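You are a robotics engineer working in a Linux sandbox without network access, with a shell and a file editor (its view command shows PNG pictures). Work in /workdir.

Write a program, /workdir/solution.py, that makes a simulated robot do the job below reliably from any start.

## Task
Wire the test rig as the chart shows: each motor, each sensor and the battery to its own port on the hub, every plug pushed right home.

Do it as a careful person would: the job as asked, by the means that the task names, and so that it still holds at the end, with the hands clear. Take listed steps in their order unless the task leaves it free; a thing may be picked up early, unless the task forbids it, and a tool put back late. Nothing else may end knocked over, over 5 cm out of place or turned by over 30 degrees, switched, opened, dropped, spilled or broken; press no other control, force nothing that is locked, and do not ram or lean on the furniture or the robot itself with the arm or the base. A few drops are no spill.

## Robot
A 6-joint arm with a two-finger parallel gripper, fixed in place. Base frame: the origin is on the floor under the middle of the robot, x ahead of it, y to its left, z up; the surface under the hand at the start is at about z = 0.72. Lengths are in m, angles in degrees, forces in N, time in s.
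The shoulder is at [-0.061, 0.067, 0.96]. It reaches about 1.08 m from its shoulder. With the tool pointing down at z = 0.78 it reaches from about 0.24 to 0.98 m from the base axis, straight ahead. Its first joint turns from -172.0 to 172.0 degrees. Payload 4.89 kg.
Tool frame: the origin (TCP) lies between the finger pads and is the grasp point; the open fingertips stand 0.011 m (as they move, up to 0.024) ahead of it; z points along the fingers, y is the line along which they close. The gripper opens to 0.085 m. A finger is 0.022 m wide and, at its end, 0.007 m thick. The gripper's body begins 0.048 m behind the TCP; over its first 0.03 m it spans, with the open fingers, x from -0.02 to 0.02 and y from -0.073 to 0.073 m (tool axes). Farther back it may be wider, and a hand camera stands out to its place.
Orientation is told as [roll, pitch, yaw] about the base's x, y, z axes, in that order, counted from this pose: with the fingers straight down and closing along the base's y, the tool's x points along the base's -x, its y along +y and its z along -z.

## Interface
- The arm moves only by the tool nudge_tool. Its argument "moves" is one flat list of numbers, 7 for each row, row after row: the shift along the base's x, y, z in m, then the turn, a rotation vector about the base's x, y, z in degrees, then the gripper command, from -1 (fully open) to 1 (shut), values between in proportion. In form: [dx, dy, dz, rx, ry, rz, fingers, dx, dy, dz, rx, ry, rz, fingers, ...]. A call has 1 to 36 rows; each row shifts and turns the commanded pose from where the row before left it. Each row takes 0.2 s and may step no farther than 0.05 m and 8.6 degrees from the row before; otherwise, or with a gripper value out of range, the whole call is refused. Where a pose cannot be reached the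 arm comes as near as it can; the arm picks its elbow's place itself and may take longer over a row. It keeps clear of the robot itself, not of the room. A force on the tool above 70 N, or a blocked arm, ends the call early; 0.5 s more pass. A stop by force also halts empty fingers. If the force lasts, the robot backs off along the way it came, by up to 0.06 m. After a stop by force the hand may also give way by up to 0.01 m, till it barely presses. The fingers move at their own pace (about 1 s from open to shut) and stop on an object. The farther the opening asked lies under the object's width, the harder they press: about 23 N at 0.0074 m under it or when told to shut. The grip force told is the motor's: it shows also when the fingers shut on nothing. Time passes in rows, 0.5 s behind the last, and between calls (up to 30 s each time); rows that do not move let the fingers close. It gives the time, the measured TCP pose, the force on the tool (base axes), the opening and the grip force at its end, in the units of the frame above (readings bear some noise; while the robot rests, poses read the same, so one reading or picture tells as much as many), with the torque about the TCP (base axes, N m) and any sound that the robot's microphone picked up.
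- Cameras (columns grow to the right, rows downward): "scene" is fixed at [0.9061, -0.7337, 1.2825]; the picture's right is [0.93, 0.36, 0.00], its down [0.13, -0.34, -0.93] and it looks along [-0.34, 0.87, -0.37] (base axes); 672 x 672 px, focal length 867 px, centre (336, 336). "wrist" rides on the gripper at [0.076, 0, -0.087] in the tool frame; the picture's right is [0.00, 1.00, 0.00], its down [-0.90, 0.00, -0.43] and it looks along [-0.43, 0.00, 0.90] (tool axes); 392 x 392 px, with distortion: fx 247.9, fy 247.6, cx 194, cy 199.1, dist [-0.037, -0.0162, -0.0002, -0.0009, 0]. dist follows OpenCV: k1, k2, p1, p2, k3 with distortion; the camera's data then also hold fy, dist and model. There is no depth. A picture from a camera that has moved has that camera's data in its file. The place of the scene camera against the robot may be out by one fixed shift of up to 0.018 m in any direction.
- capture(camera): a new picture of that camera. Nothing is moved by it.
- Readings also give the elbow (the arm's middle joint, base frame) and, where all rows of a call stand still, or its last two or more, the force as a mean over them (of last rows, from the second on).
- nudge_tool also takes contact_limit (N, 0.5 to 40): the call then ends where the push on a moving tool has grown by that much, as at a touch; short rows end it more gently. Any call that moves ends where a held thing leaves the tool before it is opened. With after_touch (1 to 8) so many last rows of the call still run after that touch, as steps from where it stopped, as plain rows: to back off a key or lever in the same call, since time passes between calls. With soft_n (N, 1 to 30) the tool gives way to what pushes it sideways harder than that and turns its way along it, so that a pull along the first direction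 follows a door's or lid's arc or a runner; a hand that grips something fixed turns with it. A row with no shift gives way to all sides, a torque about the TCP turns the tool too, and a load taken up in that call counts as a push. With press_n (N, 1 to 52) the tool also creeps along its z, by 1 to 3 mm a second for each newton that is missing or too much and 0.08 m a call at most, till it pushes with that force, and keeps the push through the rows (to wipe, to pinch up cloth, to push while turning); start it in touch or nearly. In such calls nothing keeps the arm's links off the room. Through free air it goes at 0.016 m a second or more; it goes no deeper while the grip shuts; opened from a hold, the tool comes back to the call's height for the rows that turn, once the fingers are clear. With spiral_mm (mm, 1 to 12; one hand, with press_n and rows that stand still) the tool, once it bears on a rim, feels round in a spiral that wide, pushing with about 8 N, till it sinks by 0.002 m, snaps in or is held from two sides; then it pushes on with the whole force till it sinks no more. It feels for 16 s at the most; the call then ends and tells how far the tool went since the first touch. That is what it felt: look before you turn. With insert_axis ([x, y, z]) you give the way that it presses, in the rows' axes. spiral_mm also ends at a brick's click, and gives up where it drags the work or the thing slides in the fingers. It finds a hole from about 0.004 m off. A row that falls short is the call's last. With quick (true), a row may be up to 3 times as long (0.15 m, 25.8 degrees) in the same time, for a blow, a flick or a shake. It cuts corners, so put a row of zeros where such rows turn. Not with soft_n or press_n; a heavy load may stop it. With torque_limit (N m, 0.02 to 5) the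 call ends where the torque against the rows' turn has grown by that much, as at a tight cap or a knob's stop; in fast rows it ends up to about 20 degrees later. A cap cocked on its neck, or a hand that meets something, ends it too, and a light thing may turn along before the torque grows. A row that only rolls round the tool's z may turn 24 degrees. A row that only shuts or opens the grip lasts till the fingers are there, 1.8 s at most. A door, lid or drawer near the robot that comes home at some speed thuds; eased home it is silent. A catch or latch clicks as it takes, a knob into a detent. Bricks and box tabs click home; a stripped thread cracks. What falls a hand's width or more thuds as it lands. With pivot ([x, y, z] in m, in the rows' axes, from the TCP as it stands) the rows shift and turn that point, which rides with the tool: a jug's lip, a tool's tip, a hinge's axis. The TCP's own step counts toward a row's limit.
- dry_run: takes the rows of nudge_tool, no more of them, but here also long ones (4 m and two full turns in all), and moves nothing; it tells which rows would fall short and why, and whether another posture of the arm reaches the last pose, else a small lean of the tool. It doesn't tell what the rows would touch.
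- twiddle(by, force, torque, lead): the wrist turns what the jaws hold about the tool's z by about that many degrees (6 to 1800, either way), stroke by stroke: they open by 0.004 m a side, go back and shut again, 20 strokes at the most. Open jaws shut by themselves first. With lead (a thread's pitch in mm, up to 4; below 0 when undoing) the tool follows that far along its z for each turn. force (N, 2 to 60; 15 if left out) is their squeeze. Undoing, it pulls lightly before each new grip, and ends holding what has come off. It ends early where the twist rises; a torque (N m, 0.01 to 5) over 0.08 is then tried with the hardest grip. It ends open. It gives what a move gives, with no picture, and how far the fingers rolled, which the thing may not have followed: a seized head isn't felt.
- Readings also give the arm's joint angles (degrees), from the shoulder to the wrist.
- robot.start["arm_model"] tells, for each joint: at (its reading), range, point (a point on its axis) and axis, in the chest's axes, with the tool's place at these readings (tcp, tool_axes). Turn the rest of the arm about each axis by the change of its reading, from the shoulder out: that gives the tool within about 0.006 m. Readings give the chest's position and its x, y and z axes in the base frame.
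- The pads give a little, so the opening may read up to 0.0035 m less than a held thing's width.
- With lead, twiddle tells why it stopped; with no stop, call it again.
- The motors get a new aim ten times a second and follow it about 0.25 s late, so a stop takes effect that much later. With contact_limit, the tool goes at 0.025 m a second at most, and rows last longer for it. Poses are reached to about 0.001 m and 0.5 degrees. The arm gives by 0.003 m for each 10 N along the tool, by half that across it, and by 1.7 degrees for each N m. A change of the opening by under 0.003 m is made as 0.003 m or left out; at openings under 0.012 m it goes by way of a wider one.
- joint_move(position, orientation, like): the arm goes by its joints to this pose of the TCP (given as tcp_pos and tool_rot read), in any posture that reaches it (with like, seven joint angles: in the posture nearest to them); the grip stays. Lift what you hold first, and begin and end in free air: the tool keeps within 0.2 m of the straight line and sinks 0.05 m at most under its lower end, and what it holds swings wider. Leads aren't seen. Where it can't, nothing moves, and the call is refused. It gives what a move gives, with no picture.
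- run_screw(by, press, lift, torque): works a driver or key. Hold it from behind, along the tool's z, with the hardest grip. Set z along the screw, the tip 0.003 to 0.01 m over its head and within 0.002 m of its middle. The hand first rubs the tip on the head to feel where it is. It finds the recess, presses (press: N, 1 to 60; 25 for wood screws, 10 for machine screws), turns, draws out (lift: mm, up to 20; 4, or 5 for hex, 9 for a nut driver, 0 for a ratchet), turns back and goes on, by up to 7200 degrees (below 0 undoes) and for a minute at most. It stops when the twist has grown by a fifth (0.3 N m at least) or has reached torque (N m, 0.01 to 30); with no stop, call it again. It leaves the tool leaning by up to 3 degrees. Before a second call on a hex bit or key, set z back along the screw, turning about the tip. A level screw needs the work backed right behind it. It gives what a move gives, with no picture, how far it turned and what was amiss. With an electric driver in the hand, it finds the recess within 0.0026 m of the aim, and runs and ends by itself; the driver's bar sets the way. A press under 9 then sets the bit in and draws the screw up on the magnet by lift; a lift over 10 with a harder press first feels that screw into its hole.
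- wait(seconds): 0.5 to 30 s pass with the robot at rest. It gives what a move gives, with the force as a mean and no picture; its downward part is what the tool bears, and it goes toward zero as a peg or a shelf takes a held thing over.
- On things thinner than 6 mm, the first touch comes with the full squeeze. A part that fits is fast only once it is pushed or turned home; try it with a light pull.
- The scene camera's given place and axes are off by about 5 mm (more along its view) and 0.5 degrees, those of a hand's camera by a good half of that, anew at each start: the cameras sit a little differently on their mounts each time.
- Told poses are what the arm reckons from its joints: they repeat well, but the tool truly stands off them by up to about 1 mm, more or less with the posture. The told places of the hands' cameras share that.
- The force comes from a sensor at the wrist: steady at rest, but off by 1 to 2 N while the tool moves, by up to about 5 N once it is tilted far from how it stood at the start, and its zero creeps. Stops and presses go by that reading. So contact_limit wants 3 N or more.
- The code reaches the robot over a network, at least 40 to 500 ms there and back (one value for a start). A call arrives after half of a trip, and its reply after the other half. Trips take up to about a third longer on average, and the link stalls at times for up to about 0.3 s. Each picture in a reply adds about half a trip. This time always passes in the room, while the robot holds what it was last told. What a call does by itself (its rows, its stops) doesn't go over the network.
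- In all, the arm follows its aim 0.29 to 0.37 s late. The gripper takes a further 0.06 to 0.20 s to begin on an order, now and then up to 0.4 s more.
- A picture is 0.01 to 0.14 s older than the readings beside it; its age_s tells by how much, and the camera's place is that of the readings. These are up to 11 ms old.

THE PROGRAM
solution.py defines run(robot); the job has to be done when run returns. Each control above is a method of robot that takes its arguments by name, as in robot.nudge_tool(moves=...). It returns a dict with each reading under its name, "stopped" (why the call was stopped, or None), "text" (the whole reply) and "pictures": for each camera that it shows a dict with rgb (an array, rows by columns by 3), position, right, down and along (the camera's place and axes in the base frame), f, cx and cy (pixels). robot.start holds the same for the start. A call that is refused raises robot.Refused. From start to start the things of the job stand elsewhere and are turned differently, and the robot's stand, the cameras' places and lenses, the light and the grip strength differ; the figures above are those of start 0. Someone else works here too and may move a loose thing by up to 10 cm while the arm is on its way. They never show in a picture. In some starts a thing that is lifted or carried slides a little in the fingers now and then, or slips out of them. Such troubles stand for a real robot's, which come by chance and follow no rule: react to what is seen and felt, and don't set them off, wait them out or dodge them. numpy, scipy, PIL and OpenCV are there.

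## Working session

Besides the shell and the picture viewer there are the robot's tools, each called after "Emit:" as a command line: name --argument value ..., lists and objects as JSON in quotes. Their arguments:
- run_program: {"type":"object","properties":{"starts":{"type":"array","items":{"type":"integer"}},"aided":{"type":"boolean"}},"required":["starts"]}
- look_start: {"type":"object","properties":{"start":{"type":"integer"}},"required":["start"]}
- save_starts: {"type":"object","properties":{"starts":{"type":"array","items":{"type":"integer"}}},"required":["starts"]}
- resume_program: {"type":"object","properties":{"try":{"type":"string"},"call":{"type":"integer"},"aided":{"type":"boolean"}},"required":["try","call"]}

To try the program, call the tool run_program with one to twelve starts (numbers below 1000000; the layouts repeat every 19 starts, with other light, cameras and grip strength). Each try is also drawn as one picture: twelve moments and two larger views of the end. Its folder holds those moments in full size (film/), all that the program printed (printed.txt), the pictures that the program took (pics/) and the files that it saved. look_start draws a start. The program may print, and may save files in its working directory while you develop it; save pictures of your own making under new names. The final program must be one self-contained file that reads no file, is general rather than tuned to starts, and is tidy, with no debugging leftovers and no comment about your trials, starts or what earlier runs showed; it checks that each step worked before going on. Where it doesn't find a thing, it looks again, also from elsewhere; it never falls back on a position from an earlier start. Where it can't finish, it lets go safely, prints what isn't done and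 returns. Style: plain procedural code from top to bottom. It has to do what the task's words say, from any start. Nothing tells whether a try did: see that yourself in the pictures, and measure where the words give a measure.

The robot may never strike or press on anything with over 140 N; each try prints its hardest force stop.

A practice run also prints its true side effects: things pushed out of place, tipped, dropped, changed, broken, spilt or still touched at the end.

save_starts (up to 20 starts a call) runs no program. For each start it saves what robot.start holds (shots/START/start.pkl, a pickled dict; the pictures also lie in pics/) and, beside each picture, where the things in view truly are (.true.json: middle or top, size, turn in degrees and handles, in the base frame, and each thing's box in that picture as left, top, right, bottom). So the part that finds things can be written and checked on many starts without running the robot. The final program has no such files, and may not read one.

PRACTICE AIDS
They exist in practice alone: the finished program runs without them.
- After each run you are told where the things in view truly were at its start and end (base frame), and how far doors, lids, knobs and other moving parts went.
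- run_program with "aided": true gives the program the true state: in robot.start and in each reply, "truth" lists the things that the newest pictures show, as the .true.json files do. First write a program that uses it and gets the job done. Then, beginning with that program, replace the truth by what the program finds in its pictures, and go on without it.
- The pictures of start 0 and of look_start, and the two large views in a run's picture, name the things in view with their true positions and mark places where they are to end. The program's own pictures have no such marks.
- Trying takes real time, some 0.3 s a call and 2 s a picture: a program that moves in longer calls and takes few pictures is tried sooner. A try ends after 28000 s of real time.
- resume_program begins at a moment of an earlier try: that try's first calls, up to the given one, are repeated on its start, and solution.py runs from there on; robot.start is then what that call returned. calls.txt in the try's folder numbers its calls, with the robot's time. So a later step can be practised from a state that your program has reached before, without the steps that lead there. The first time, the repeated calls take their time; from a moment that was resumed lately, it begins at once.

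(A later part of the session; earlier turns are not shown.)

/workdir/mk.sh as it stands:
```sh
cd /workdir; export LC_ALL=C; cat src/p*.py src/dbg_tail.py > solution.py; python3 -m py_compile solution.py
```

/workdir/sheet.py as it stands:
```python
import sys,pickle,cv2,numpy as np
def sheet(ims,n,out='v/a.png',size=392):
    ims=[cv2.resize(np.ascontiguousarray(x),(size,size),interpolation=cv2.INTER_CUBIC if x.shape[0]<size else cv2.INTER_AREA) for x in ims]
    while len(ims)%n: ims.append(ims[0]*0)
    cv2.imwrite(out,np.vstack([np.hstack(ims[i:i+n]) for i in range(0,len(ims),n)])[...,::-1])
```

```bash
cd /workdir && cat src/p7_insert.py src/p8_plan.py src/dbg_tail.py
```

```text
# ---------------------------------------------------------------- carrying and plugging in

CARRY_Z = 0.053


def holds_plug(job, within=0.0006):
    return abs(job["reply"]["gripper_width"] - BODY[1]) < within


def tool_for(held, centre, yaw=0.0):
    """The tool's place, yaw and pitch that put the held plug level at this centre."""
    return np.asarray(centre[:3]) - turn(yaw, -held[4]) @ held[:3], yaw, -held[4]


def carry(job, held, centre, yaw):
    """Lifts the held plug over the other leads and brings it to a place; False if it is lost or its cable catches or pulls a plug out."""
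    tool, height = tool_pose(job), CARRY_Z + 0.015 * min(job["setbacks"] // 3, 2)
    above = tool_for(held, (*(centre[:2] - 0.025 * heading(yaw)[:2]), height), yaw)
    stops = [((*tool[:2], above[0][2]), *tool[3:5]), above, tool_for(held, centre, yaw)]
    if tool[0] > -0.05:
        stops.insert(1, ((-0.06, tool[1], above[0][2]), *tool[3:5]))
    job["heard"] = ""
    for stop in stops:
        arrived = any(job["reply"]["gripper_width"] > BODY[2] and move(job, *stop, step=0.005, contact_limit=min(5 + job["setbacks"] / 2, 9))
                      for _ in range(2))
        if not arrived or "pop" in job["heard"]:
            job["caught"] = True
            return False
    return job["reply"]["gripper_width"] > BODY[2]


def put_down(job, plug, held, pose, yaw=None):
    """Lays the held plug on the table in this pose, or where it gets stuck on the way; True if it got there."""
    arrived = carry(job, held, pose[:3] + [0, 0, 0.009], pose[3] if yaw is None else yaw)
    tool = tool_pose(job)
    if set_grip(job, 0.0) > 0.01:
        shift(job, (0, 0, max(BODY[2] / 2 - (turn(0, tool[4]) @ held[:3])[2], TIP + 0.003) - tool[2]), step=0.005, contact_limit=4)
    plug["pose"], job["last"] = np.array([*on_plug(tool, held[:3])[:2], BODY[2] / 2, wrap(tool[3]), 0, 0]), (np.ones(2), False)
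    plug["stirred"] = not arrived
    note("  put", arrived, (plug["pose"][[0, 1, 3]] * [1e3, 1e3, 1]).round())
    let_go(job, 0.028)
    return arrived


def rear_offset(job, colour, held):
    """How much farther ahead the held plug's rear edge shows than where it was gripped; 0 if it is not clear."""
    view, offsets = look(job), np.arange(-0.014, 0.0141, 0.00025)
    lines = np.array([[(offset - BODY[0] / 2, aside, 0.0005 - BODY[2] / 2) for offset in offsets] for aside in (-0.007, -0.006, 0.006, 0.007)])
    tint = sample(view["tint"][..., colour], project(job, view, on_plug(tool_pose(job), on_plug(held, lines))))
    sums = np.cumsum(np.clip(tint / max(np.percentile(tint, 85), 0.4), 0, 1).mean(0))
    rises = (sums[16:] - 2 * sums[8:-8] + sums[:-16]) / 8
    return offsets[8 + rises.argmax()] - 0.0008 if rises.max() > 0.35 else 0.0


def guesses(held, offset):
    """The poses that the plug may have in the hand, the likeliest first, as far as they leave the fingers room."""
    slides = [np.zeros(6)]
    if abs(offset) > 0.0013:
        ahead, up = np.array([offset, 0, 0, 0, 0, 0]), np.array([0, 0, offset / 0.55, 0, 0, 0])
        slides = ([ahead, up] if offset > 0 else [up, ahead]) + [(ahead + up) / 2] + slides
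    errors = [(0, 0, 0, 0, 5, 0), (0, 0, 0, 0, -5, 0), (0, 0, 0.002, 0, 0, 0), (0, 0, -0.002, 0, 0, 0), (0, 0.002, 0, 0, 0, 0), (0, -0.002, 0, 0, 0, 0)]
    poses = [held + slide for slide in slides] + [held + slides[0] + error for error in errors]
    fronts = np.array([(0.011, 0, -TIP), (0.011, 0, 0.036 - TIP)])
    return [pose for pose in poses if -TIP - 0.004 < pose[2] < -0.01 and pose[0] < 0.02 and pose[4] < 40
            and ((fronts - pose[:3]) @ turn(0, pose[4]))[:, 0].max() < BODY[0] / 2 - 0.0005][:7]


def ease_off(job):
    """Takes back the push of the hand."""
    for _ in range(5):
        push = -tool_force(job)[0]
        if push < 3.0:
            break
        shift(job, (-push / 4500, 0, 0), rest=1)


def push_home(job, colour, held):
    """Pushes the plug along the port's axis; True once it has snapped in and goes no farther."""
    def gap():
        return -on_plug(tool_pose(job), held[:3])[0] - BODY[0] / 2

    job["heard"] = ""
    shift(job, (gap() + 0.012, 0, 0), step=0.002, contact_limit=21)
    if "snap" not in job["heard"] and gap() < NOSE[colour] - 0.003:
        shift(job, (gap() + 0.012, 0, 0), step=0.002, contact_limit=float(np.clip(30 + tool_force(job)[0], 5, 30)))
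    note("   push gap %.1f" % (gap() * 1000), job["heard"])
    if "snap" in job["heard"]:
        shift(job, (0.008, 0, 0), step=0.001, contact_limit=float(np.clip(21 + tool_force(job)[0], 4, 21)))
    ease_off(job)
    return "snap" in job["heard"]


def insert(job, colour, held, name):
    """Aims the held plug at a port and pushes it home, with other guesses if it misses; True once it is seated."""
    offset = rear_offset(job, colour, held)
    note("  offset %.1f" % (offset * 1000))
    for guess in guesses(held, offset):
        place, _, pitch = tool_for(guess, (-BODY[0] / 2 - NOSE[colour] - 0.004 - abs(offset), PORTS[name][0], PORT_Z))
        move(job, place, 0.0, pitch, step=0.004, rest=1, contact_limit=6)
        home_in(job, place, 0.0, pitch)
        if not holds_plug(job):
            break
        if push_home(job, colour, guess):
            return True
        shift(job, (place[0] - 0.003 - tool_pose(job)[0], 0, 0), step=0.003, rest=1, contact_limit=20)
    return False


def take_hold(job, plug, goal, crowded=False):
    """Grips a loose plug; gives its pose in the hand and whether the grip is a clean one, or None if it is not had this time."""
    place, pulled = job["last"]
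    stuck = np.linalg.norm(plug["pose"][:2] - place) < 0.01
    job["last"], job["setbacks"] = (plug["pose"][:2], False), job["setbacks"] + 1
    views, there = inspect(job, plug)
    if not there and not stuck and plug["sureness"] > 2.8:
        note("  not there")
        return None, False
    lean = lean_for(job, [plug["pose"], goal])
    grip = plan_grip(job, views, plug, lean, (SHALLOW,) if crowded or lean else (DEEP, SHALLOW)) if there else dict(cost=np.inf)
    note("  pose", (plug["pose"] * [1e3, 1e3, 1e3, 1, 1, 1]).round(1), "c%.0f" % grip["cost"], "" if grip["cost"] == np.inf else "a%.0f h%.0f L%.0f" % (*[(grip[k] - plug["pose"][:3]) @ heading(plug["pose"][3]) * 1e3 for k in ("down", "hold")], lean))
    plug["stirred"] = plug["mate"]["stirred"] = True
    penned = penned_strides(job, plug) if job["setbacks"] <= 6 else 0
    if penned and pull_free(job, views, plug, penned):
        return None, False
    if grip["cost"] == np.inf or (not pulled if stuck else grip["cost"] > 15 + 15 * job["setbacks"]):
        job["last"] = job["last"][0], True
        if pull_free(job, views, plug) or grip["cost"] == np.inf:
            return None, False
    ahead = on_plug(plug["pose"], list(itertools.product(np.arange(0.018, 0.03, 0.002), (-0.012, -0.008, 0.008, 0.012), (0.004, 0.009))))
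    opening = grip_plug(job, grip)
    note("  opening %.1f" % (opening * 1000))
    held = in_hand(job, plug["pose"])
    if opening < 0.012:
        let_go(job, grip["opening"])
        return None, False
    if grip["combs"] or clutter_at(job, views, ahead).max() > 0.7:
        note("  shed")
        shift(job, -0.04 * heading(plug["pose"][3]) + [0, 0, 0.003], step=0.004, contact_limit=5)
    if abs(opening - BODY[2]) < 0.0012:
        roll_over(job)
    elif abs(wrap(grip["yaw"] - plug["pose"][3])) > 90:
        put_down(job, plug, held, pose_near(job, plug), grip["yaw"] - np.clip(wrap(plug["pose"][3]), -90, 90))
        plug["pose"][3] += 180
    else:
        return held, holds_plug(job, 0.0003) and np.linalg.norm(grip["down"] - grip["hold"]) < 0.009
    return None, False


def pose_near(job, plug):
    return free_pose(job, plug, plug["pose"][1] + np.arange(-0.05, 0.051, 0.01))


def park(job, plug, y):
    """One go at laying a loose plug aside, at this y."""
    held, _ = take_hold(job, plug, free_pose(job, plug, [y]))
    if held is not None and put_down(job, plug, held, free_pose(job, plug, [y])):
        job.update(setbacks=0, caught=False)


def hemmed_in(job, name):
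    """Whether a plug sits in the port next to this one."""
    return any(0 < abs(PORTS[other][0] - PORTS[name][0]) < 0.04 for other in job["seated"])


def plug_in(job, plug, name):
    """One go at bringing a loose plug into a port, or at least into a better place for that."""
    held, clean = take_hold(job, plug, seated_pose(name), hemmed_in(job, name))
    if held is None:
        return
    if (clean or job["setbacks"] > 3 and holds_plug(job)) and carry(job, held, port_place(name) + [-0.042, 0, 0.005], 0.0):
        if insert(job, plug["colour"], held, name):
            plug.update(port=name, pose=seated_pose(name))
            job.update(setbacks=0, caught=False)
            job["seated"].append(name)
            let_go(job, NARROW)
            return
    note("  back", job["reply"]["gripper_width"], job["reply"]["stopped"])
    put_down(job, plug, held, pose_near(job, plug))


def grip_seated(job, name):
    """Grips the plug that is in a port, even if it sits askew; False if the fingers do not find it there."""
    tips = seated_pose(name)[:3] + [HOLD - 0.001 - job["proud"].get(name, 0.0), 0, SHALLOW - BODY[2] / 2]
    lean = lean_for(job, [seated_pose(name)])
    for aside in (0.0, 0.003, -0.003):
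        if come_down(job, tips + [0, aside, 0], 0.0, lean, NARROW if hemmed_in(job, name) else 0.032):
            if aside:
                shift(job, (0, -aside, 0), step=0.001, contact_limit=6)
            return set_grip(job, 0.0) > BODY[2]
        rise(job, 0.11)
    return False


def press_again(job, name):
    """Pushes a seated plug right home, in case a tug on its cable has drawn it out a little; False if it was not gripped."""
    gripped = grip_seated(job, name)
    x = tool_pose(job)[0]
    if gripped:
        shift(job, (0.014, 0, 0), step=0.002, contact_limit=21)
        ease_off(job)
    note("  press", name, gripped, "%.1f" % ((tool_pose(job)[0] - x) * 1000))
    let_go(job, max(job["width"], NARROW))
    return gripped


def unplug(job, plug):
    if grip_seated(job, plug["port"]):
        held = in_hand(job, plug["pose"])
        shift(job, (-0.025, 0, 0), step=0.003, contact_limit=25)
        job["seated"].remove(plug["port"])
        put_down(job, plug, held, pose_near(job, plug))
    else:
        let_go(job, max(job["width"], NARROW))


# ---------------------------------------------------------------- the order of the work

def hanging_loop(link):
    """Points along which a lead will lie once it joins two ports."""
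    right, left = sorted(PORTS[name][0] for name in link)
    far = -0.042 - np.sqrt(((CABLE - 0.06) / 2) ** 2 - min((left - right - 0.06) / 2, 0.17) ** 2)
    corners = np.array([(0, right), (-0.06, right), (far, (left + right) / 2 - 0.045), (far, (left + right) / 2 + 0.045), (-0.06, left), (0, left)])
    return np.vstack([np.linspace(first, second, 15) for first, second in zip(corners, corners[1:])])


def left_end_first(plug):
    """A lead's plugs, first the one that goes to the left port if the cable is to lie without a curl."""
    steps = np.diff(plug["cable"], axis=0)
    if len(steps) * STRIDE < CABLE / 2:
        left = plug["pose"][1] > plug["mate"]["pose"][1]
    else:
        angles = np.degrees(np.unwrap(np.arctan2(steps[:, 1], steps[:, 0])))
        left = angles[-1] - angles[0] + wrap(plug["pose"][3]) - wrap(plug["mate"]["pose"][3]) > 0
    return (plug, plug["mate"]) if left else (plug["mate"], plug)


def coverage(job, plug):
    """How much cable lies where the fingers would take a plug, from 0 to 1."""
    pose = plug["pose"]
    near = nearest_views(job, job["views"], pose, 4)
    return min(finger_clutter(job, near, np.array([*pose[:2], SHALLOW]), pose[3], 0.0, [HOLD], BODY[1] / 2 + 0.003, 0.026)[0] / 60, 1.0)


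def outward(leads, side):
    """The leads from the inside out toward this side; of two that lie together, the covered one comes first."""
    return sorted(leads, key=lambda lead: sum(side * plug["pose"][1] - 0.04 * plug["covered"] for plug in lead))


def making_way(job, link, leads):
    """The plugs of other leads that must be laid aside lest this link cover them, the outermost first, each with its new y."""
    loop, moves = hanging_loop(link), []
    for side in (1, -1):
        taken, pushed = -np.inf, False
        own = [lead for lead in leads if side == (1 if lead[0]["colour"] < max(PORTS[link[0]][1], RED) else -1)]
        for plug in (plug for lead in outward(own, side) for plug in lead[::-side]):
            x, y = plug["pose"][:2]
            under = np.hypot(loop[:, 0] - x, np.maximum(side * (y - loop[:, 1]), 0)).min() < 0.034
            pushed = under or (pushed and side * y < taken - 0.018)
            if pushed:
                ports = [*link] + [name for name in job["seated"] if side * (PORTS[name][1] - plug["colour"]) >= 0]
                y = side * max(taken, max(side * PORTS[name][0] for name in ports) + 0.045)
                moves.insert(0, (plug, y))
            taken = max(taken, side * y + 0.048)
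    return moves


def first_end(job, lead, link):
    """Which end of a lead goes in first: the one that moves away from the other, else the handier one."""
    def cost(end):
        y, port, mate = lead[end]["pose"][1], PORTS[link[end]][0], lead[1 - end]["pose"][1]
        in_the_way = max(0.045 + (mate - port) * (1, -1)[end], 0)
        return 60 * in_the_way + 2 * abs(port - y) + lead[end]["covered"] + 0.5 * max(job["tries"][link[end]] - 2, 0)

    end = min((0, 1), key=cost)
    return lead[end], link[end]


def next_step(job):
    """The next plug to move, and the port that it goes into or the y at which it is laid aside; None if there is none."""
    loose = sorted((plug for plug in all_plugs(job) if not plug["port"]), key=lambda plug: -plug["pose"][0])
    leads = [left_end_first(plug) for plug in loose if plug["mate"]["pose"] is not None and not plug["mate"]["port"] and id(plug) < id(plug["mate"])]
    begun = {job["chart"][plug["mate"]["port"]]: plug for plug in loose if plug["mate"]["port"]}
    for plug in loose:
        plug["covered"] = coverage(job, plug)
    for name in [*begun, *DEVICES]:
        link = tuple(sorted((name, job["chart"][name]), key=PORTS.get, reverse=True))
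        fitting = outward([lead for lead in leads if lead[0]["colour"] == PORTS[name][1]], np.sign(PORTS[name][0]))
        if name in job["seated"] or max(job["tries"][port] for port in link) >= MOST_TRIES:
            continue
        if name in begun:
            step, others = (begun[name], name), leads
        elif fitting and job["chart"][name] not in job["seated"]:
            step, others = first_end(job, fitting[0], link), [lead for lead in leads if lead is not fitting[0]]
        else:
            continue
        moves = making_way(job, link, others) if job["tries"][link] < MOST_TRIES else []
        job["tries"][link if moves else step[1]] += 1
        return moves[0] if moves else step
    return None


def wrong_plugs(job):
    """The seated plugs that are at odds with the chart, the one seated last first."""
    wrong = [plug for plug in all_plugs(job) if misplaced(job, plug["port"], plug["mate"]["port"])]
    return sorted(wrong, key=lambda plug: -job["seated"].index(plug["port"]))


def wire(job):
    """Looks, does the one thing that is due, and looks again, till all plugs are in and have been pressed home."""
    colours, mended = COLOURS, []
    for _ in range(MOST_ROUNDS):
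        survey(job, colours)
        proud = [name for name in job["proud"] if mended.count(name) < 3]
        wrong, colours = wrong_plugs(job), COLOURS
        if proud:
            note("proud", {k: round(v * 1e3, 1) for k, v in job["proud"].items()})
            mended += proud
            for name in proud:
                press_again(job, name)
        elif wrong:
            note("unplug", wrong[0]["port"])
            unplug(job, wrong[0])
        elif step := next_step(job):
            plug, goal = step
            note(f"t={job['reply']['t']:.0f}", goal if goal in PORTS else "%s>%.0f" % ("BRY"[plug["colour"]], goal * 1e3), (plug["pose"][:2] * 1000).round())
            (plug_in if goal in PORTS else park)(job, plug, goal)
            colours, job["pressed"] = (plug["colour"],), set()
            if plug["port"] and plug["mate"]["port"]:
                colours = tuple(colour for colour in COLOURS if colour == plug["colour"] or set(ports_of(colour)) - set(job["seated"]))
        elif unpressed := [name for name in PORTS if name in job["seated"] and name not in job["pressed"] and mended.count(name) < 6]:
            mended += unpressed
            job["pressed"] |= {name for name in unpressed if press_again(job, name)}
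        else:
            return
    survey(job, COLOURS)


def prepare(job):
    """Finds the rig and reads its chart; gives what is amiss, if anything."""
    views = find_rig(job)
    if not views or not calibrate(job, views):
        return "the rig was not found"
    move(job, (-0.1, 0.1, 0.2))
    links = read_chart(job)
    move(job, (-0.1, 0.1, 0.22))
    note(links, job["rig"].round(4))
    job["chart"] = dict(links + [link[::-1] for link in links])
    return None if links else "the chart could not be read"


def withdraw(job):
    """Sets down what may still be between the fingers and takes the hand up, clear of the leads."""
    if 0.001 < job["reply"]["gripper_width"] < BODY[1] + 0.004:
        shift(job, (0, 0, TIP + SHALLOW - tool_pose(job)[2]), step=0.005, contact_limit=4)
        set_grip(job, NARROW)
    rise(job, 0.25)


def run(robot):
    job = dict(robot=robot, reply=robot.start, width=FULL_OPEN, heard="", rig=np.array([0.0, 0.0, TABLE_Z, 0.0]), mount=np.zeros(6),
               chart={}, plugs={}, odds={}, seated=[], proud={}, pressed=set(),
               tries=collections.Counter(), setbacks=0, caught=False, last=(np.ones(2), False))
    try:
        amiss = prepare(job)
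        if amiss:
            print(f"Not done: {amiss}, so nothing is wired.")
            return
        wire(job)
    except robot.Refused as refusal:
        print(f"Stopped early, as a call was refused: {refusal}")
    withdraw(job)
    faulty = set(PORTS) - (set(job["seated"]) & job["pressed"]) | set(job["proud"]) | {plug["port"] for plug in wrong_plugs(job)}
    for device in DEVICES:
        if faulty & {device, job["chart"].get(device)}:
            print(f"Not done: {device} is not properly wired to {job['chart'].get(device, 'the hub')}.")
    if not faulty:
        print("All seven leads are wired as the chart shows.")


LOG = []
def note(*a):
    with open("notes.txt", "a") as f: print(f"[{len(LOG) - 1}]", *a, file=f)

def show_map(t):
    t=np.clip(t,0,1);im=np.full(t.shape,40.,np.float32)
    for c,rgb in enumerate(((70,130,255),(255,40,40),(255,230,0))): im=im*(1-t[...,c:c+1])+t[...,c:c+1]*np.array(rgb)
    return im.astype(np.uint8)

_build, _survey, _LAST = build_map, survey, {}
def build_map(job, views):
    _LAST["s"] = _build(job, views)
    return _LAST["s"]
def survey(job, colours):
    import pickle, time
    t0 = time.process_time()
    _survey(job, colours)
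    im = show_map(_LAST["s"]["above"] * 0.7)
    txt = " s%d" % len(job["seated"])
    for c in colours:
        P = job["plugs"][c]; o = sorted(job["odds"][c].items(), key=lambda kv: kv[1])
        txt += " %s%s m%s" % ("BRY"[c], [round(p.get("sureness", 0), 1) for p in P if not p["port"]], round(o[1][1]) if len(o) > 1 else "")
        for (i, j), col in zip(o[0][0], ((255,255,255),(0,255,0),(255,0,255))):
            for p in (P[i], P[j]):
                if p["pose"] is None: continue
                cv2.polylines(im,[(to_cell(on_plug(p['pose'],[[-.014,-.009,0],[.014,-.009,0],[.02,0,0],[.014,.009,0],[-.014,.009,0]]))*16).astype(np.int32)],True,col,1,cv2.LINE_AA,4)
                cv2.polylines(im,[(to_cell(p["cable"])*16).astype(np.int32)],False,col,1,cv2.LINE_AA,4)
    cv2.putText(im, str(len(LOG) - 1), (140, 420), 0, 0.8, (255, 255, 255), 2)
    cv2.imwrite("map_%04d.png" % (len(LOG) - 1), im[..., ::-1])
    pickle.dump({k: v for k, v in job.items() if k not in ("robot", "views", "clutter")}, open("job_%04d.pkl" % (len(LOG) - 1), "wb"))
    note("survey", len(job["views"]), txt, "cpu %.0f" % (time.process_time() - t0))

_run = run
def run(robot):
    import pickle, time
    cv2.setNumThreads(1)
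    out = open("log.pkl", "wb")
    def keep(item):
        LOG.append(item[0]); pickle.dump(item, out); out.flush()
    keep(("start", {}, dict(robot.start)))
    class Rec:
        start = robot.start
        Refused = robot.Refused
        def __getattr__(self, name):
            def f(**k):
                r = getattr(robot, name)(**k)
                d = dict(r)
                if d.get("pictures"):
                    d["pictures"] = {c: dict(p, rgb=cv2.imencode(".jpg", np.ascontiguousarray(p["rgb"]), [cv2.IMWRITE_JPEG_QUALITY, 97, cv2.IMWRITE_JPEG_SAMPLING_FACTOR, cv2.IMWRITE_JPEG_SAMPLING_FACTOR_444])[1]) for c, p in d["pictures"].items()}
                keep((name, k, d))
                return r
            return f
    t0 = time.time()
    try:
        if robot.start["t"] > 1:
            global prepare
            def prepare(job):
                saved = pickle.load(open(open("/workdir/resume.txt").read().strip(), "rb"))
                job.update({k: v for k, v in saved.items() if k != "reply"})
                job["reply"] = saved["reply"]
                rise(job, 0.19)
        _run(Rec())
    finally:
        print("real", round(time.time() - t0), "cpu", round(time.process_time()))
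```

```bash
cd /workdir && sh mk.sh && cat t6.py | head -50 && ls runs | tail -12 && df -h /workdir | tail -1 && free -m | head -2
```

```text
exec(open('fake.py').read().split("if __name__")[0])
d='runs/010_start4';L=read_log(d);a=surveys(d)[0];job=job_at(d,a);I=survey_calls(L,a);F=Fake(L,I[0],a+9)
job.update(robot=F,reply=F.r,proud={},last=(np.ones(2),False),chart=dict(CH+[c[::-1] for c in CH]),heard='',seated=[],plugs={},odds={},tries=collections.Counter(),setbacks=0)
MOST_ROUNDS=2
wire(job)
p=min(job['plugs'][YELLOW],key=lambda p:abs(p['pose'][1]+0.232));park(job,p,-0.35)
survey(job,(YELLOW,));p=min(job['plugs'][YELLOW],key=lambda p:abs(p['pose'][1]+0.232));plug_in(job,p,'TOUCH');unplug(job,p);roll_over(job)
F.w=0.003;print(pull_free(job,job['views'][:4],job['plugs'][RED][0]))
012_start7
013_start0
014_start19
014_start23
014_start25
014_start27
014_start28
014_start29
014_start32
014_start33
014_start35
014_start36
/dev/vda        252G  8.1G   74G  10% /
               total        used        free      shared  buff/cache   available
Mem:            3984         355        3102          13         781        3629
```

Emit:
run_program --starts '[44,38,42,20,21,22,24,26,30,31]'

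```text
start 44: the program ran to its end; ended at 2337 s after 1258 calls; force stops 0; side effects: none; picture: runs/015_start44/film.png
truly, at the start (base frame, m): blue lead middle [0.309, 0.62, 0.723]; blue plug middle [0.423, 0.677, 0.727], turned -75.0 degrees; blue plug middle [0.436, 0.629, 0.727], turned -75.0 degrees; blue lead middle [0.378, 0.538, 0.723]; blue plug middle [0.49, 0.597, 0.727], turned -73.0 degrees; blue plug middle [0.505, 0.55, 0.727], turned -73.0 degrees; blue lead middle [0.474, 0.389, 0.724]; blue plug middle [0.533, 0.503, 0.727], turned -39.0 degrees; blue plug middle [0.573, 0.469, 0.728], turned -38.0 degrees; red lead middle [0.566, 0.431, 0.723]; red plug middle [0.598, 0.553, 0.727], turned -28.0 degrees; red plug middle [0.643, 0.53, 0.727], turned -27.0 degrees; yellow lead middle [0.625, 0.244, 0.724]; yellow plug middle [0.691, 0.352, 0.727], turned -45.0 degrees; yellow plug middle [0.726, 0.316, 0.727], turned -45.0 degrees; yellow lead middle [0.682, 0.281, 0.723]
truly, at the end (base frame, m): blue lead middle [0.48, 0.578, 0.739]; blue plug middle [0.459, 0.745, 0.752], turned -45.0 degrees; blue plug middle [0.646, 0.559, 0.752], turned -45.0 degrees; blue lead middle [0.513, 0.534, 0.737]; blue plug middle [0.513, 0.692, 0.752], turned -45.0 degrees; blue plug middle [0.67, 0.534, 0.752], turned -45.0 degrees; blue lead middle [0.51, 0.522, 0.733]; blue plug middle [0.565, 0.639, 0.752], turned -45.0 degrees; blue plug middle [0.622, 0.583, 0.752], turned -45.0 degrees; red lead middle [0.671, 0.371, 0.735]; red plug middle [0.693, 0.509, 0.752], turned -45.0 degrees; red plug middle [0.824, 0.378, 0.752], turned -45.0 degrees; yellow lead middle [0.739, 0.299, 0.733]; yellow plug middle [0.765,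 0.437, 0.752], turned -45.0 degrees; yellow plug middle [0.877, 0.325, 0.752], turned -45.0 degrees; yellow lead middle [0.751, 0.315, 0.737]
All seven leads are wired as the chart shows.
real 2910 cpu 326

start 38: the program ran to its end; ended at 2314 s after 1203 calls; force stops 0; side effects: none; picture: runs/015_start38/film.png
truly, at the start (base frame, m): blue lead middle [0.256, 0.482, 0.723]; blue plug middle [0.284, 0.605, 0.727], turned -24.0 degrees; blue plug middle [0.33, 0.585, 0.727], turned -24.0 degrees; blue lead middle [0.336, 0.407, 0.723]; blue plug middle [0.394, 0.52, 0.727], turned -39.0 degrees; blue plug middle [0.433, 0.489, 0.727], turned -39.0 degrees; blue lead middle [0.379, 0.288, 0.725]; blue plug middle [0.435, 0.407, 0.727], turned -36.0 degrees; blue plug middle [0.469, 0.371, 0.727], turned -39.0 degrees; red lead middle [0.433, 0.375, 0.728]; red plug middle [0.539, 0.439, 0.727], turned -72.0 degrees; red plug middle [0.555, 0.392, 0.727], turned -71.0 degrees; yellow lead middle [0.44, 0.232, 0.724]; yellow plug middle [0.533, 0.315, 0.727], turned -60.0 degrees; yellow plug middle [0.559, 0.272, 0.727], turned -61.0 degrees; yellow lead middle [0.668, 0.118, 0.725]
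truly, at the end (base frame, m): blue lead middle [0.374, 0.472, 0.737]; blue plug middle [0.353, 0.639, 0.752], turned -45.0 degrees; blue plug middle [0.54, 0.453, 0.752], turned -45.0 degrees; blue lead middle [0.408, 0.428, 0.735]; blue plug middle [0.407, 0.586, 0.752], turned -45.0 degrees; blue plug middle [0.564, 0.429, 0.752], turned -45.0 degrees; blue lead middle [0.497, 0.409, 0.738]; blue plug middle [0.516, 0.477, 0.752], turned -45.0 degrees; blue plug middle [0.46, 0.533, 0.752], turned -45.0 degrees; red lead middle [0.569, 0.258, 0.739]; red plug middle [0.587, 0.403, 0.752], turned -45.0 degrees; red plug middle [0.718, 0.273, 0.752], turned -45.0 degrees; yellow lead middle [0.618, 0.26, 0.735]; yellow plug middle [0.659, 0.331, 0.752], turned -45.0 degrees; yellow plug middle [0.771, 0.219, 0.752], turned -45.0 degrees; yellow lead middle [0.683, 0.18, 0.738]
All seven leads are wired as the chart shows.
real 2813 cpu 364

start 42: the program ran to its end; ended at 1841 s after 1156 calls; force stops 0; side effects: none; picture: runs/015_start42/film.png
truly, at the start (base frame, m): blue lead middle [0.276, 0.462, 0.723]; blue plug middle [0.318, 0.581, 0.727], turned -31.0 degrees; blue plug middle [0.361, 0.556, 0.727], turned -31.0 degrees; blue lead middle [0.431, 0.492, 0.723]; blue plug middle [0.467, 0.603, 0.727], turned -12.0 degrees; blue plug middle [0.516, 0.592, 0.727], turned -12.0 degrees; blue lead middle [0.432, 0.408, 0.723]; blue plug middle [0.502, 0.514, 0.727], turned -45.0 degrees; blue plug middle [0.538, 0.479, 0.727], turned -45.0 degrees; red lead middle [0.625, 0.333, 0.723]; red plug middle [0.632, 0.465, 0.727], turned -11.0 degrees; red plug middle [0.676, 0.439, 0.727], turned -13.0 degrees; yellow lead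 middle [0.645, 0.208, 0.724]; yellow plug middle [0.64, 0.334, 0.728], turned -10.0 degrees; yellow plug middle [0.689, 0.325, 0.727], turned -9.0 degrees; yellow lead middle [0.596, 0.199, 0.726]
truly, at the end (base frame, m): blue lead middle [0.444, 0.542, 0.738]; blue plug middle [0.424, 0.71, 0.752], turned -45.0 degrees; blue plug middle [0.611, 0.523, 0.752], turned -45.0 degrees; blue lead middle [0.471, 0.508, 0.737]; blue plug middle [0.477, 0.657, 0.752], turned -45.0 degrees; blue plug middle [0.635, 0.499, 0.752], turned -46.0 degrees; blue lead middle [0.471, 0.49, 0.734]; blue plug middle [0.53, 0.604, 0.752], turned -45.0 degrees; blue plug middle [0.587, 0.547, 0.752], turned -45.0 degrees; red lead middle [0.642, 0.328, 0.735]; red plug middle [0.658, 0.474, 0.752], turned -45.0 degrees; red plug middle [0.789, 0.343, 0.752], turned -45.0 degrees; yellow lead middle [0.701, 0.266, 0.733]; yellow plug middle [0.73, 0.402, 0.752], turned -45.0 degrees; yellow plug middle [0.842, 0.29, 0.752], turned -45.0 degrees; yellow lead middle [0.716, 0.279, 0.739]
All seven leads are wired as the chart shows.
real 2424 cpu 301

start 20: the program ran to its end; ended at 1762 s after 1067 calls; force stops 0; side effects: none; picture: runs/015_start20/film.png
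truly, at the start (base frame, m): blue lead middle [0.516, 0.11, 0.723]; blue plug middle [0.643, 0.12, 0.728], turned -97.0 degrees; blue plug middle [0.637, 0.071, 0.727], turned -97.0 degrees; blue lead middle [0.668, 0.1, 0.723]; blue plug middle [0.787, 0.058, 0.727], turned -121.0 degrees; blue plug middle [0.762, 0.015, 0.727], turned -121.0 degrees; blue lead middle [0.6, -0.068, 0.723]; blue plug middle [0.725, -0.049, 0.727], turned -93.0 degrees; blue plug middle [0.723, -0.099, 0.727], turned -93.0 degrees; red lead middle [0.573, -0.24, 0.723]; red plug middle [0.673, -0.164, 0.727], turned -64.0 degrees; red plug middle [0.695, -0.209, 0.727], turned -64.0 degrees; yellow lead middle [0.614, -0.337, 0.725]; yellow plug middle [0.718, -0.272, 0.727], turned -68.0 degrees; yellow plug middle [0.739, -0.315, 0.727], turned -72.0 degrees; yellow lead middle [0.599, -0.385, 0.723]
truly, at the end (base frame, m): blue lead middle [0.697, 0.019, 0.739]; blue plug middle [0.802, 0.151, 0.752], turned -90.0 degrees; blue plug middle [0.802, -0.112, 0.752], turned -90.0 degrees; blue lead middle [0.69, -0.035, 0.737]; blue plug middle [0.802, 0.077, 0.752], turned -90.0 degrees; blue plug middle [0.802, -0.146, 0.752], turned -90.0 degrees; blue lead middle [0.68, -0.043, 0.734]; red lead middle [0.685, -0.273, 0.735]; red plug middle [0.8, -0.18, 0.752], turned -90.0 degrees; red plug middle [0.8, -0.365, 0.752], turned -90.0 degrees; yellow lead middle [0.684, -0.358, 0.733]; yellow plug middle [0.8, -0.282, 0.752], turned -90.0 degrees; yellow plug middle [0.8, -0.44, 0.752], turned -90.0 degrees; yellow lead middle [0.703, -0.359, 0.739]; yellow plug middle [0.8, -0.503, 0.752], turned -90.0 degrees; yellow lead middle [0.711, -0.406, 0.741]
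All seven leads are wired as the chart shows.
real 2335 cpu 303

start 21: the program ran to its end; ended at 1743 s after 1105 calls; force stops 0; side effects: none; picture: runs/015_start21/film.png
truly, at the start (base frame, m): blue lead middle [0.322, 0.619, 0.723]; blue plug middle [0.434, 0.679, 0.727], turned -73.0 degrees; blue plug middle [0.448, 0.631, 0.727], turned -73.0 degrees; blue lead middle [0.384, 0.342, 0.724]; blue plug middle [0.482, 0.422, 0.727], turned -62.0 degrees; blue plug middle [0.506, 0.378, 0.727], turned -62.0 degrees; blue lead middle [0.467, 0.366, 0.723]; blue plug middle [0.566, 0.446, 0.727], turned -62.0 degrees; blue plug middle [0.589, 0.401, 0.727], turned -62.0 degrees; red lead middle [0.594, 0.325, 0.723]; red plug middle [0.665, 0.429, 0.727], turned -46.0 degrees; red plug middle [0.7, 0.392, 0.727], turned -46.0 degrees; yellow lead middle [0.669, 0.183, 0.724]; yellow plug middle [0.706, 0.311, 0.727], turned -22.0 degrees; yellow plug middle [0.742, 0.272, 0.727], turned -20.0 degrees; yellow lead middle [0.729, 0.149, 0.724]
truly, at the end (base frame, m): blue lead middle [0.479, 0.507, 0.739]; blue plug middle [0.459, 0.675, 0.752], turned -45.0 degrees; blue plug middle [0.646, 0.488, 0.752], turned -45.0 degrees; blue lead middle [0.513, 0.463, 0.737]; blue plug middle [0.512, 0.622, 0.752], turned -45.0 degrees; blue plug middle [0.67, 0.464, 0.752], turned -45.0 degrees; blue lead middle [0.504, 0.457, 0.733]; blue plug middle [0.565, 0.569, 0.752], turned -45.0 degrees; blue plug middle [0.622, 0.512, 0.752], turned -45.0 degrees; red lead middle [0.677, 0.292, 0.735]; red plug middle [0.693, 0.439, 0.752], turned -45.0 degrees; red plug middle [0.824, 0.308, 0.752], turned -45.0 degrees; yellow lead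 middle [0.737, 0.23, 0.733]; yellow plug middle [0.765, 0.366, 0.752], turned -45.0 degrees; yellow plug middle [0.877, 0.255, 0.752], turned -45.0 degrees; yellow lead middle [0.752, 0.244, 0.737]
All seven leads are wired as the chart shows.
real 2442 cpu 300

start 22: the program ran to its end; ended at 1923 s after 1067 calls; force stops 0; side effects: none; picture: runs/015_start22/film.png
truly, at the start (base frame, m): blue lead middle [0.291, 0.526, 0.724]; blue plug middle [0.334, 0.645, 0.727], turned -31.0 degrees; blue plug middle [0.377, 0.62, 0.727], turned -31.0 degrees; blue lead middle [0.367, 0.568, 0.723]; blue plug middle [0.468, 0.644, 0.727], turned -63.0 degrees; blue plug middle [0.49, 0.6, 0.727], turned -64.0 degrees; blue lead middle [0.465, 0.375, 0.723]; blue plug middle [0.518, 0.49, 0.727], turned -35.0 degrees; blue plug middle [0.559, 0.461, 0.727], turned -35.0 degrees; red lead middle [0.535, 0.323, 0.723]; red plug middle [0.62, 0.416, 0.727], turned -55.0 degrees; red plug middle [0.649, 0.375, 0.727], turned -55.0 degrees; yellow lead middle [0.64, 0.302, 0.723]; yellow plug middle [0.699, 0.416, 0.727], turned -51.0 degrees; yellow plug middle [0.73, 0.377, 0.727], turned -51.0 degrees; yellow lead middle [0.673, 0.172, 0.723]
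truly, at the end (base frame, m): blue lead middle [0.444, 0.542, 0.739]; blue plug middle [0.424, 0.71, 0.752], turned -45.0 degrees; blue plug middle [0.611, 0.523, 0.752], turned -45.0 degrees; blue lead middle [0.477, 0.499, 0.737]; blue plug middle [0.477, 0.657, 0.752], turned -45.0 degrees; blue plug middle [0.635, 0.499, 0.752], turned -45.0 degrees; blue lead middle [0.474, 0.487, 0.734]; blue plug middle [0.53, 0.604, 0.752], turned -45.0 degrees; blue plug middle [0.587, 0.547, 0.752], turned -45.0 degrees; red lead middle [0.642, 0.328, 0.734]; red plug middle [0.658, 0.474, 0.752], turned -45.0 degrees; red plug middle [0.788, 0.343, 0.752], turned -45.0 degrees; yellow lead middle [0.713, 0.257, 0.733]; yellow plug middle [0.73, 0.402, 0.752], turned -45.0 degrees; yellow plug middle [0.841, 0.29, 0.752], turned -45.0 degrees; yellow lead middle [0.715, 0.28, 0.738]
All seven leads are wired as the chart shows.
real 2407 cpu 288

start 24: the program ran to its end; ended at 1858 s after 1056 calls; force stops 0; side effects: none; picture: runs/015_start24/film.png
truly, at the start (base frame, m): blue lead middle [0.358, 0.585, 0.725]; blue plug middle [0.42, 0.7, 0.727], turned -38.0 degrees; blue plug middle [0.454, 0.663, 0.727], turned -40.0 degrees; blue lead middle [0.368, 0.501, 0.724]; blue plug middle [0.452, 0.591, 0.727], turned -57.0 degrees; blue plug middle [0.488, 0.554, 0.727], turned -54.0 degrees; blue lead middle [0.506, 0.485, 0.725]; blue plug middle [0.538, 0.604, 0.727], turned -30.0 degrees; blue plug middle [0.585, 0.587, 0.727], turned -29.0 degrees; red lead middle [0.529, 0.435, 0.723]; red plug middle [0.634, 0.504, 0.727], turned -61.0 degrees; red plug middle [0.652, 0.458, 0.727], turned -69.0 degrees; yellow lead middle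 [0.648, 0.283, 0.723]; yellow plug middle [0.697, 0.389, 0.727], turned -22.0 degrees; yellow plug middle [0.743, 0.371, 0.727], turned -22.0 degrees; yellow lead middle [0.622, 0.184, 0.723]
truly, at the end (base frame, m): blue lead middle [0.484, 0.581, 0.743]; blue plug middle [0.459, 0.745, 0.752], turned -45.0 degrees; blue plug middle [0.646, 0.559, 0.752], turned -45.0 degrees; blue lead middle [0.537, 0.539, 0.741]; blue plug middle [0.512, 0.692, 0.752], turned -45.0 degrees; blue plug middle [0.67, 0.535, 0.752], turned -45.0 degrees; blue lead middle [0.505, 0.527, 0.732]; blue plug middle [0.566, 0.639, 0.752], turned -45.0 degrees; blue plug middle [0.622, 0.583, 0.752], turned -45.0 degrees; red lead middle [0.677, 0.363, 0.735]; red plug middle [0.693, 0.509, 0.752], turned -45.0 degrees; red plug middle [0.824, 0.379, 0.752], turned -45.0 degrees; yellow lead middle [0.729, 0.311, 0.733]; yellow plug middle [0.765, 0.437, 0.752], turned -45.0 degrees; yellow plug middle [0.877, 0.325, 0.752], turned -45.0 degrees; yellow lead middle [0.751, 0.315, 0.738]
All seven leads are wired as the chart shows.
real 2398 cpu 292

start 26: the program ran to its end; ended at 1719 s after 997 calls; force stops 0; side effects: none; picture: runs/015_start26/film.png
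truly, at the start (base frame, m): blue lead middle [0.358, 0.525, 0.723]; blue plug middle [0.426, 0.635, 0.727], turned -41.0 degrees; blue plug middle [0.46, 0.597, 0.727], turned -47.0 degrees; blue lead middle [0.434, 0.497, 0.723]; blue plug middle [0.516, 0.593, 0.727], turned -52.0 degrees; blue plug middle [0.548, 0.556, 0.727], turned -52.0 degrees; blue lead middle [0.542, 0.313, 0.723]; blue plug middle [0.607, 0.422, 0.727], turned -42.0 degrees; blue plug middle [0.644, 0.388, 0.727], turned -42.0 degrees; red lead middle [0.623, 0.295, 0.723]; red plug middle [0.707, 0.388, 0.727], turned -53.0 degrees; red plug middle [0.737, 0.348, 0.727], turned -53.0 degrees; yellow lead middle [0.675, 0.135, 0.723]; yellow plug middle [0.716, 0.253, 0.727], turned -31.0 degrees; yellow plug middle [0.759, 0.228, 0.727], turned -31.0 degrees; yellow lead middle [0.768, 0.171, 0.723]
truly, at the end (base frame, m): blue lead middle [0.515, 0.471, 0.739]; blue plug middle [0.495, 0.639, 0.752], turned -45.0 degrees; blue plug middle [0.682, 0.452, 0.752], turned -45.0 degrees; blue lead middle [0.549, 0.428, 0.737]; blue plug middle [0.548, 0.586, 0.752], turned -45.0 degrees; blue plug middle [0.706, 0.429, 0.752], turned -45.0 degrees; blue lead middle [0.542, 0.419, 0.733]; blue plug middle [0.601, 0.533, 0.752], turned -45.0 degrees; blue plug middle [0.658, 0.477, 0.752], turned -45.0 degrees; red lead middle [0.713, 0.257, 0.735]; red plug middle [0.728, 0.403, 0.752], turned -45.0 degrees; red plug middle [0.859, 0.272, 0.752], turned -45.0 degrees; yellow lead middle [0.772, 0.195, 0.733]; yellow plug middle [0.801, 0.331, 0.752], turned -45.0 degrees; yellow plug middle [0.912, 0.219, 0.752], turned -45.0 degrees; yellow lead middle [0.789, 0.206, 0.738]
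All seven leads are wired as the chart shows.
real 2221 cpu 269

start 30: the program ran to its end; ended at 1775 s after 1036 calls; force stops 0; side effects: none; picture: runs/015_start30/film.png
truly, at the start (base frame, m): blue lead middle [0.33, 0.608, 0.723]; blue plug middle [0.338, 0.734, 0.727], turned -15.0 degrees; blue plug middle [0.386, 0.722, 0.727], turned -15.0 degrees; blue lead middle [0.363, 0.516, 0.723]; blue plug middle [0.407, 0.635, 0.727], turned -32.0 degrees; blue plug middle [0.449, 0.609, 0.727], turned -32.0 degrees; blue lead middle [0.498, 0.442, 0.723]; blue plug middle [0.542, 0.561, 0.727], turned -32.0 degrees; blue plug middle [0.584, 0.534, 0.727], turned -32.0 degrees; red lead middle [0.524, 0.346, 0.723]; red plug middle [0.577, 0.46, 0.727], turned -36.0 degrees; red plug middle [0.617, 0.43, 0.727], turned -36.0 degrees; yellow lead middle [0.633, 0.25, 0.725]; yellow plug middle [0.644, 0.373, 0.727], turned -20.0 degrees; yellow plug middle [0.696, 0.361, 0.728], turned -19.0 degrees; yellow lead middle [0.641, 0.257, 0.724]
truly, at the end (base frame, m): blue lead middle [0.444, 0.613, 0.739]; blue lead middle [0.478, 0.569, 0.737]; blue lead middle [0.473, 0.558, 0.733]; red lead middle [0.642, 0.399, 0.734]; red plug middle [0.789, 0.414, 0.752], turned -45.0 degrees; yellow lead middle [0.711, 0.374, 0.74]; yellow plug middle [0.73, 0.472, 0.752], turned -45.0 degrees; yellow plug middle [0.842, 0.36, 0.752], turned -45.0 degrees; yellow lead middle [0.723, 0.349, 0.739]; yellow plug middle [0.682, 0.52, 0.752], turned -45.0 degrees; yellow plug middle [0.886, 0.317, 0.752], turned -45.0 degrees; yellow lead middle [0.751, 0.327, 0.738]; yellow plug middle [0.706, 0.496, 0.752], turned -45.0 degrees;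 yellow plug middle [0.929, 0.273, 0.752], turned -45.0 degrees
All seven leads are wired as the chart shows.
real 2316 cpu 278

start 31: the program ran to its end; ended at 1735 s after 1013 calls; force stops 0; side effects: none; picture: runs/015_start31/film.png
truly, at the start (base frame, m): blue lead middle [0.267, 0.54, 0.724]; blue plug middle [0.284, 0.672, 0.727], turned -20.0 degrees; blue plug middle [0.326, 0.645, 0.727], turned -14.0 degrees; blue lead middle [0.247, 0.496, 0.724]; blue plug middle [0.359, 0.557, 0.728], turned -74.0 degrees; blue plug middle [0.372, 0.51, 0.727], turned -77.0 degrees; blue lead middle [0.356, 0.385, 0.723]; blue plug middle [0.423, 0.493, 0.727], turned -43.0 degrees; blue plug middle [0.459, 0.459, 0.727], turned -43.0 degrees; red lead middle [0.433, 0.313, 0.723]; red plug middle [0.489, 0.425, 0.727], turned -38.0 degrees; red plug middle [0.529, 0.394, 0.727], turned -38.0 degrees; yellow lead middle [0.556, 0.223, 0.723]; yellow plug middle [0.587, 0.342, 0.727], turned -22.0 degrees; yellow plug middle [0.633, 0.323, 0.727], turned -22.0 degrees; yellow lead middle [0.57, 0.097, 0.723]
truly, at the end (base frame, m): blue lead middle [0.373, 0.543, 0.739]; blue plug middle [0.353, 0.71, 0.752], turned -45.0 degrees; blue lead middle [0.407, 0.499, 0.737]; blue lead middle [0.401, 0.489, 0.733]; blue plug middle [0.459, 0.604, 0.752], turned -45.0 degrees; red lead middle [0.572, 0.327, 0.735]; red plug middle [0.587, 0.474, 0.752], turned -45.0 degrees; red plug middle [0.718, 0.343, 0.752], turned -45.0 degrees; yellow lead middle [0.63, 0.266, 0.733]; yellow plug middle [0.659, 0.402, 0.752], turned -45.0 degrees; yellow plug middle [0.771, 0.29, 0.752], turned -45.0 degrees; yellow lead middle [0.645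, 0.279, 0.739]; yellow plug middle [0.611, 0.45, 0.752], turned -45.0 degrees; yellow plug middle [0.815, 0.246, 0.752], turned -45.0 degrees; yellow lead middle [0.684, 0.252, 0.741]; yellow plug middle [0.635, 0.426, 0.752], turned -45.0 degrees
All seven leads are wired as the chart shows.
real 2285 cpu 281
```

```bash
cd /workdir && cat off.py && cat raw.py && python3 off.py runs/015_start* 2>&1 | tail -60
```

```text
import pickle,time,glob,sys,os
for f in sorted(glob.glob('/workdir/src/p[0-9]*.py')): exec(compile(open(f).read(),f,'exec'))
np.set_printoptions(precision=4,suppress=True,linewidth=200)
cv2.setNumThreads(1)
from sheet import sheet
def note(*a): print(*a)
COLOUR_NAMES=("blue","red","yellow")
def load_old(d):
    L=pickle.load(open(d+'/log.pkl','rb'));rig,mount=pickle.load(open(d+'/cal.pkl','rb'))
    job=dict(rig=rig,mount=mount,seated=[],plugs={},odds={},tries={});V=[];w=0.085
    for n,k,r in L:
        if 'gripper_width' in r: w=r['gripper_width']
        if n=='capture' and k['camera']=='wrist': V.append((r['pictures']['wrist'],w))
    return job,V,L
def read_log(d):
    f=open(d+'/log.pkl','rb');L=[]
    while True:
        try: L.append(pickle.load(f))
        except Exception: return L
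def pic(L,i):
    c,p=list(L[i][2]['pictures'].items())[0]
    return dict(p,rgb=cv2.imdecode(p['rgb'],1))
def last_reply(L,i):
    while 'tcp_pos' not in L[i][2]: i-=1
    return L[i][2]
def job_at(d,i):
    fs=sorted(glob.glob(d+'/job_*.pkl'));fs=[f for f in fs if int(f[-8:-4])<=i] or fs[:1]
    return pickle.load(open(fs[-1],'rb'))
def view_at(job,L,i):
    class R:
        def capture(s,camera): return dict(pictures={camera:pic(L,i)})
    return look(dict(job,robot=R(),reply=last_reply(L,i)),L[i][1]['camera'])
def caps(L,a,b): return [i for i in range(a,min(b+1,len(L))) if L[i][0]=='capture']
def show_map(t):
    t=np.clip(t,0,1);im=np.full(t.shape,40.,np.float32)
    for c,rgb in enumerate(((70,130,255),(255,40,40),(255,230,0))): im=im*(1-t[...,c:c+1])+t[...,c:c+1]*np.array(rgb)
    return im.astype(np.uint8)
def survey_calls(L,b):
    I=[];i=b
    while L[i][0]=='capture' and L[i-1][0]=='nudge_tool' and abs(L[i-1][2]['tcp_pos'][2]-0.91)<0.01: I.append(i);i-=2
    return I[::-1]
def surveys(d): return sorted(int(f[-8:-4]) for f in glob.glob(d+'/job_*.pkl'))
def true_plugs(job,L,i):
    while 'truth' not in L[i][2]: i-=1
    o,ax=rig_frame(job)
    return [(COLOUR_NAMES.index(t['name'].split()[0]),(np.array(t['centre'])-o)@ax,t.get('yaw',0)+90-job['rig'][3],t.get('tilt')) for t in L[i][2]['truth'] if t['name'].endswith('plug')]
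exec(open('off.py').read())
out=[]
for d in sys.argv[1:]:
    L=read_log(d);S=surveys(d);row=[]
    mid=[s for s in S if sum(PORTS[n][1]==YELLOW for n in job_at(d,s)['seated'])==4]
    for s in ([mid[-1]] if mid else [S[0]])+[S[-1]]:
        job=job_at(d,s);V=[without_seated(job,view_at(job,L,i)) for i in survey_calls(L,s)]
        im=show_map(build_map(job,V)['above'])[25:325,600:1080].copy()
        for n in PORTS: cv2.putText(im,n[:3],(int(to_cell(port_place(n))[0])-612,12),0,0.4,(255,255,255),1)
        cv2.putText(im,d[5:]+' %d'%s,(5,292),0,0.6,(255,255,255),1);im[-1]=200;im[:,-1]=200;row.append(im)
    out.append(np.hstack(row))
if len(out)%2: out.append(out[0]*0)
cv2.imwrite('v/a.png',np.vstack([np.hstack(out[i:i+2]) for i in range(0,len(out),2)])[...,::-1])
```

```bash
cd /workdir && python3 raw.py runs/015_start44 runs/015_start38 runs/015_start42 runs/015_start20 runs/015_start21 runs/015_start22 runs/015_start24 runs/015_start26 && for s in 44 38 42 20 21 22 24 26 30 31; do echo "$s: rounds $(grep -c 't=' runs/015_start$s/notes.txt) pinch $(grep -c pinch runs/015_start$s/notes.txt) proud $(grep -c proud runs/015_start$s/notes.txt) unplug $(grep -c unplug runs/015_start$s/notes.txt) back $(grep -c back runs/015_start$s/notes.txt) pop $(grep -c pop runs/015_start$s/notes.txt) nothere $(grep -c 'not there' runs/015_start$s/notes.txt)"; done
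```

```text
44: rounds 26 pinch 4 proud 0 unplug 0 back 0 pop 0 nothere 0
38: rounds 23 pinch 2 proud 1 unplug 0 back 1 pop 0 nothere 0
42: rounds 24 pinch 2 proud 0 unplug 0 back 0 pop 0 nothere 0
20: rounds 22 pinch 1 proud 0 unplug 0 back 0 pop 0 nothere 0
21: rounds 22 pinch 2 proud 0 unplug 0 back 0 pop 0 nothere 0
22: rounds 22 pinch 1 proud 0 unplug 0 back 0 pop 0 nothere 0
24: rounds 22 pinch 0 proud 0 unplug 0 back 0 pop 0 nothere 0
26: rounds 19 pinch 1 proud 0 unplug 0 back 0 pop 0 nothere 0
30: rounds 20 pinch 0 proud 0 unplug 0 back 0 pop 0 nothere 0
31: rounds 21 pinch 0 proud 0 unplug 0 back 0 pop 0 nothere 0
```

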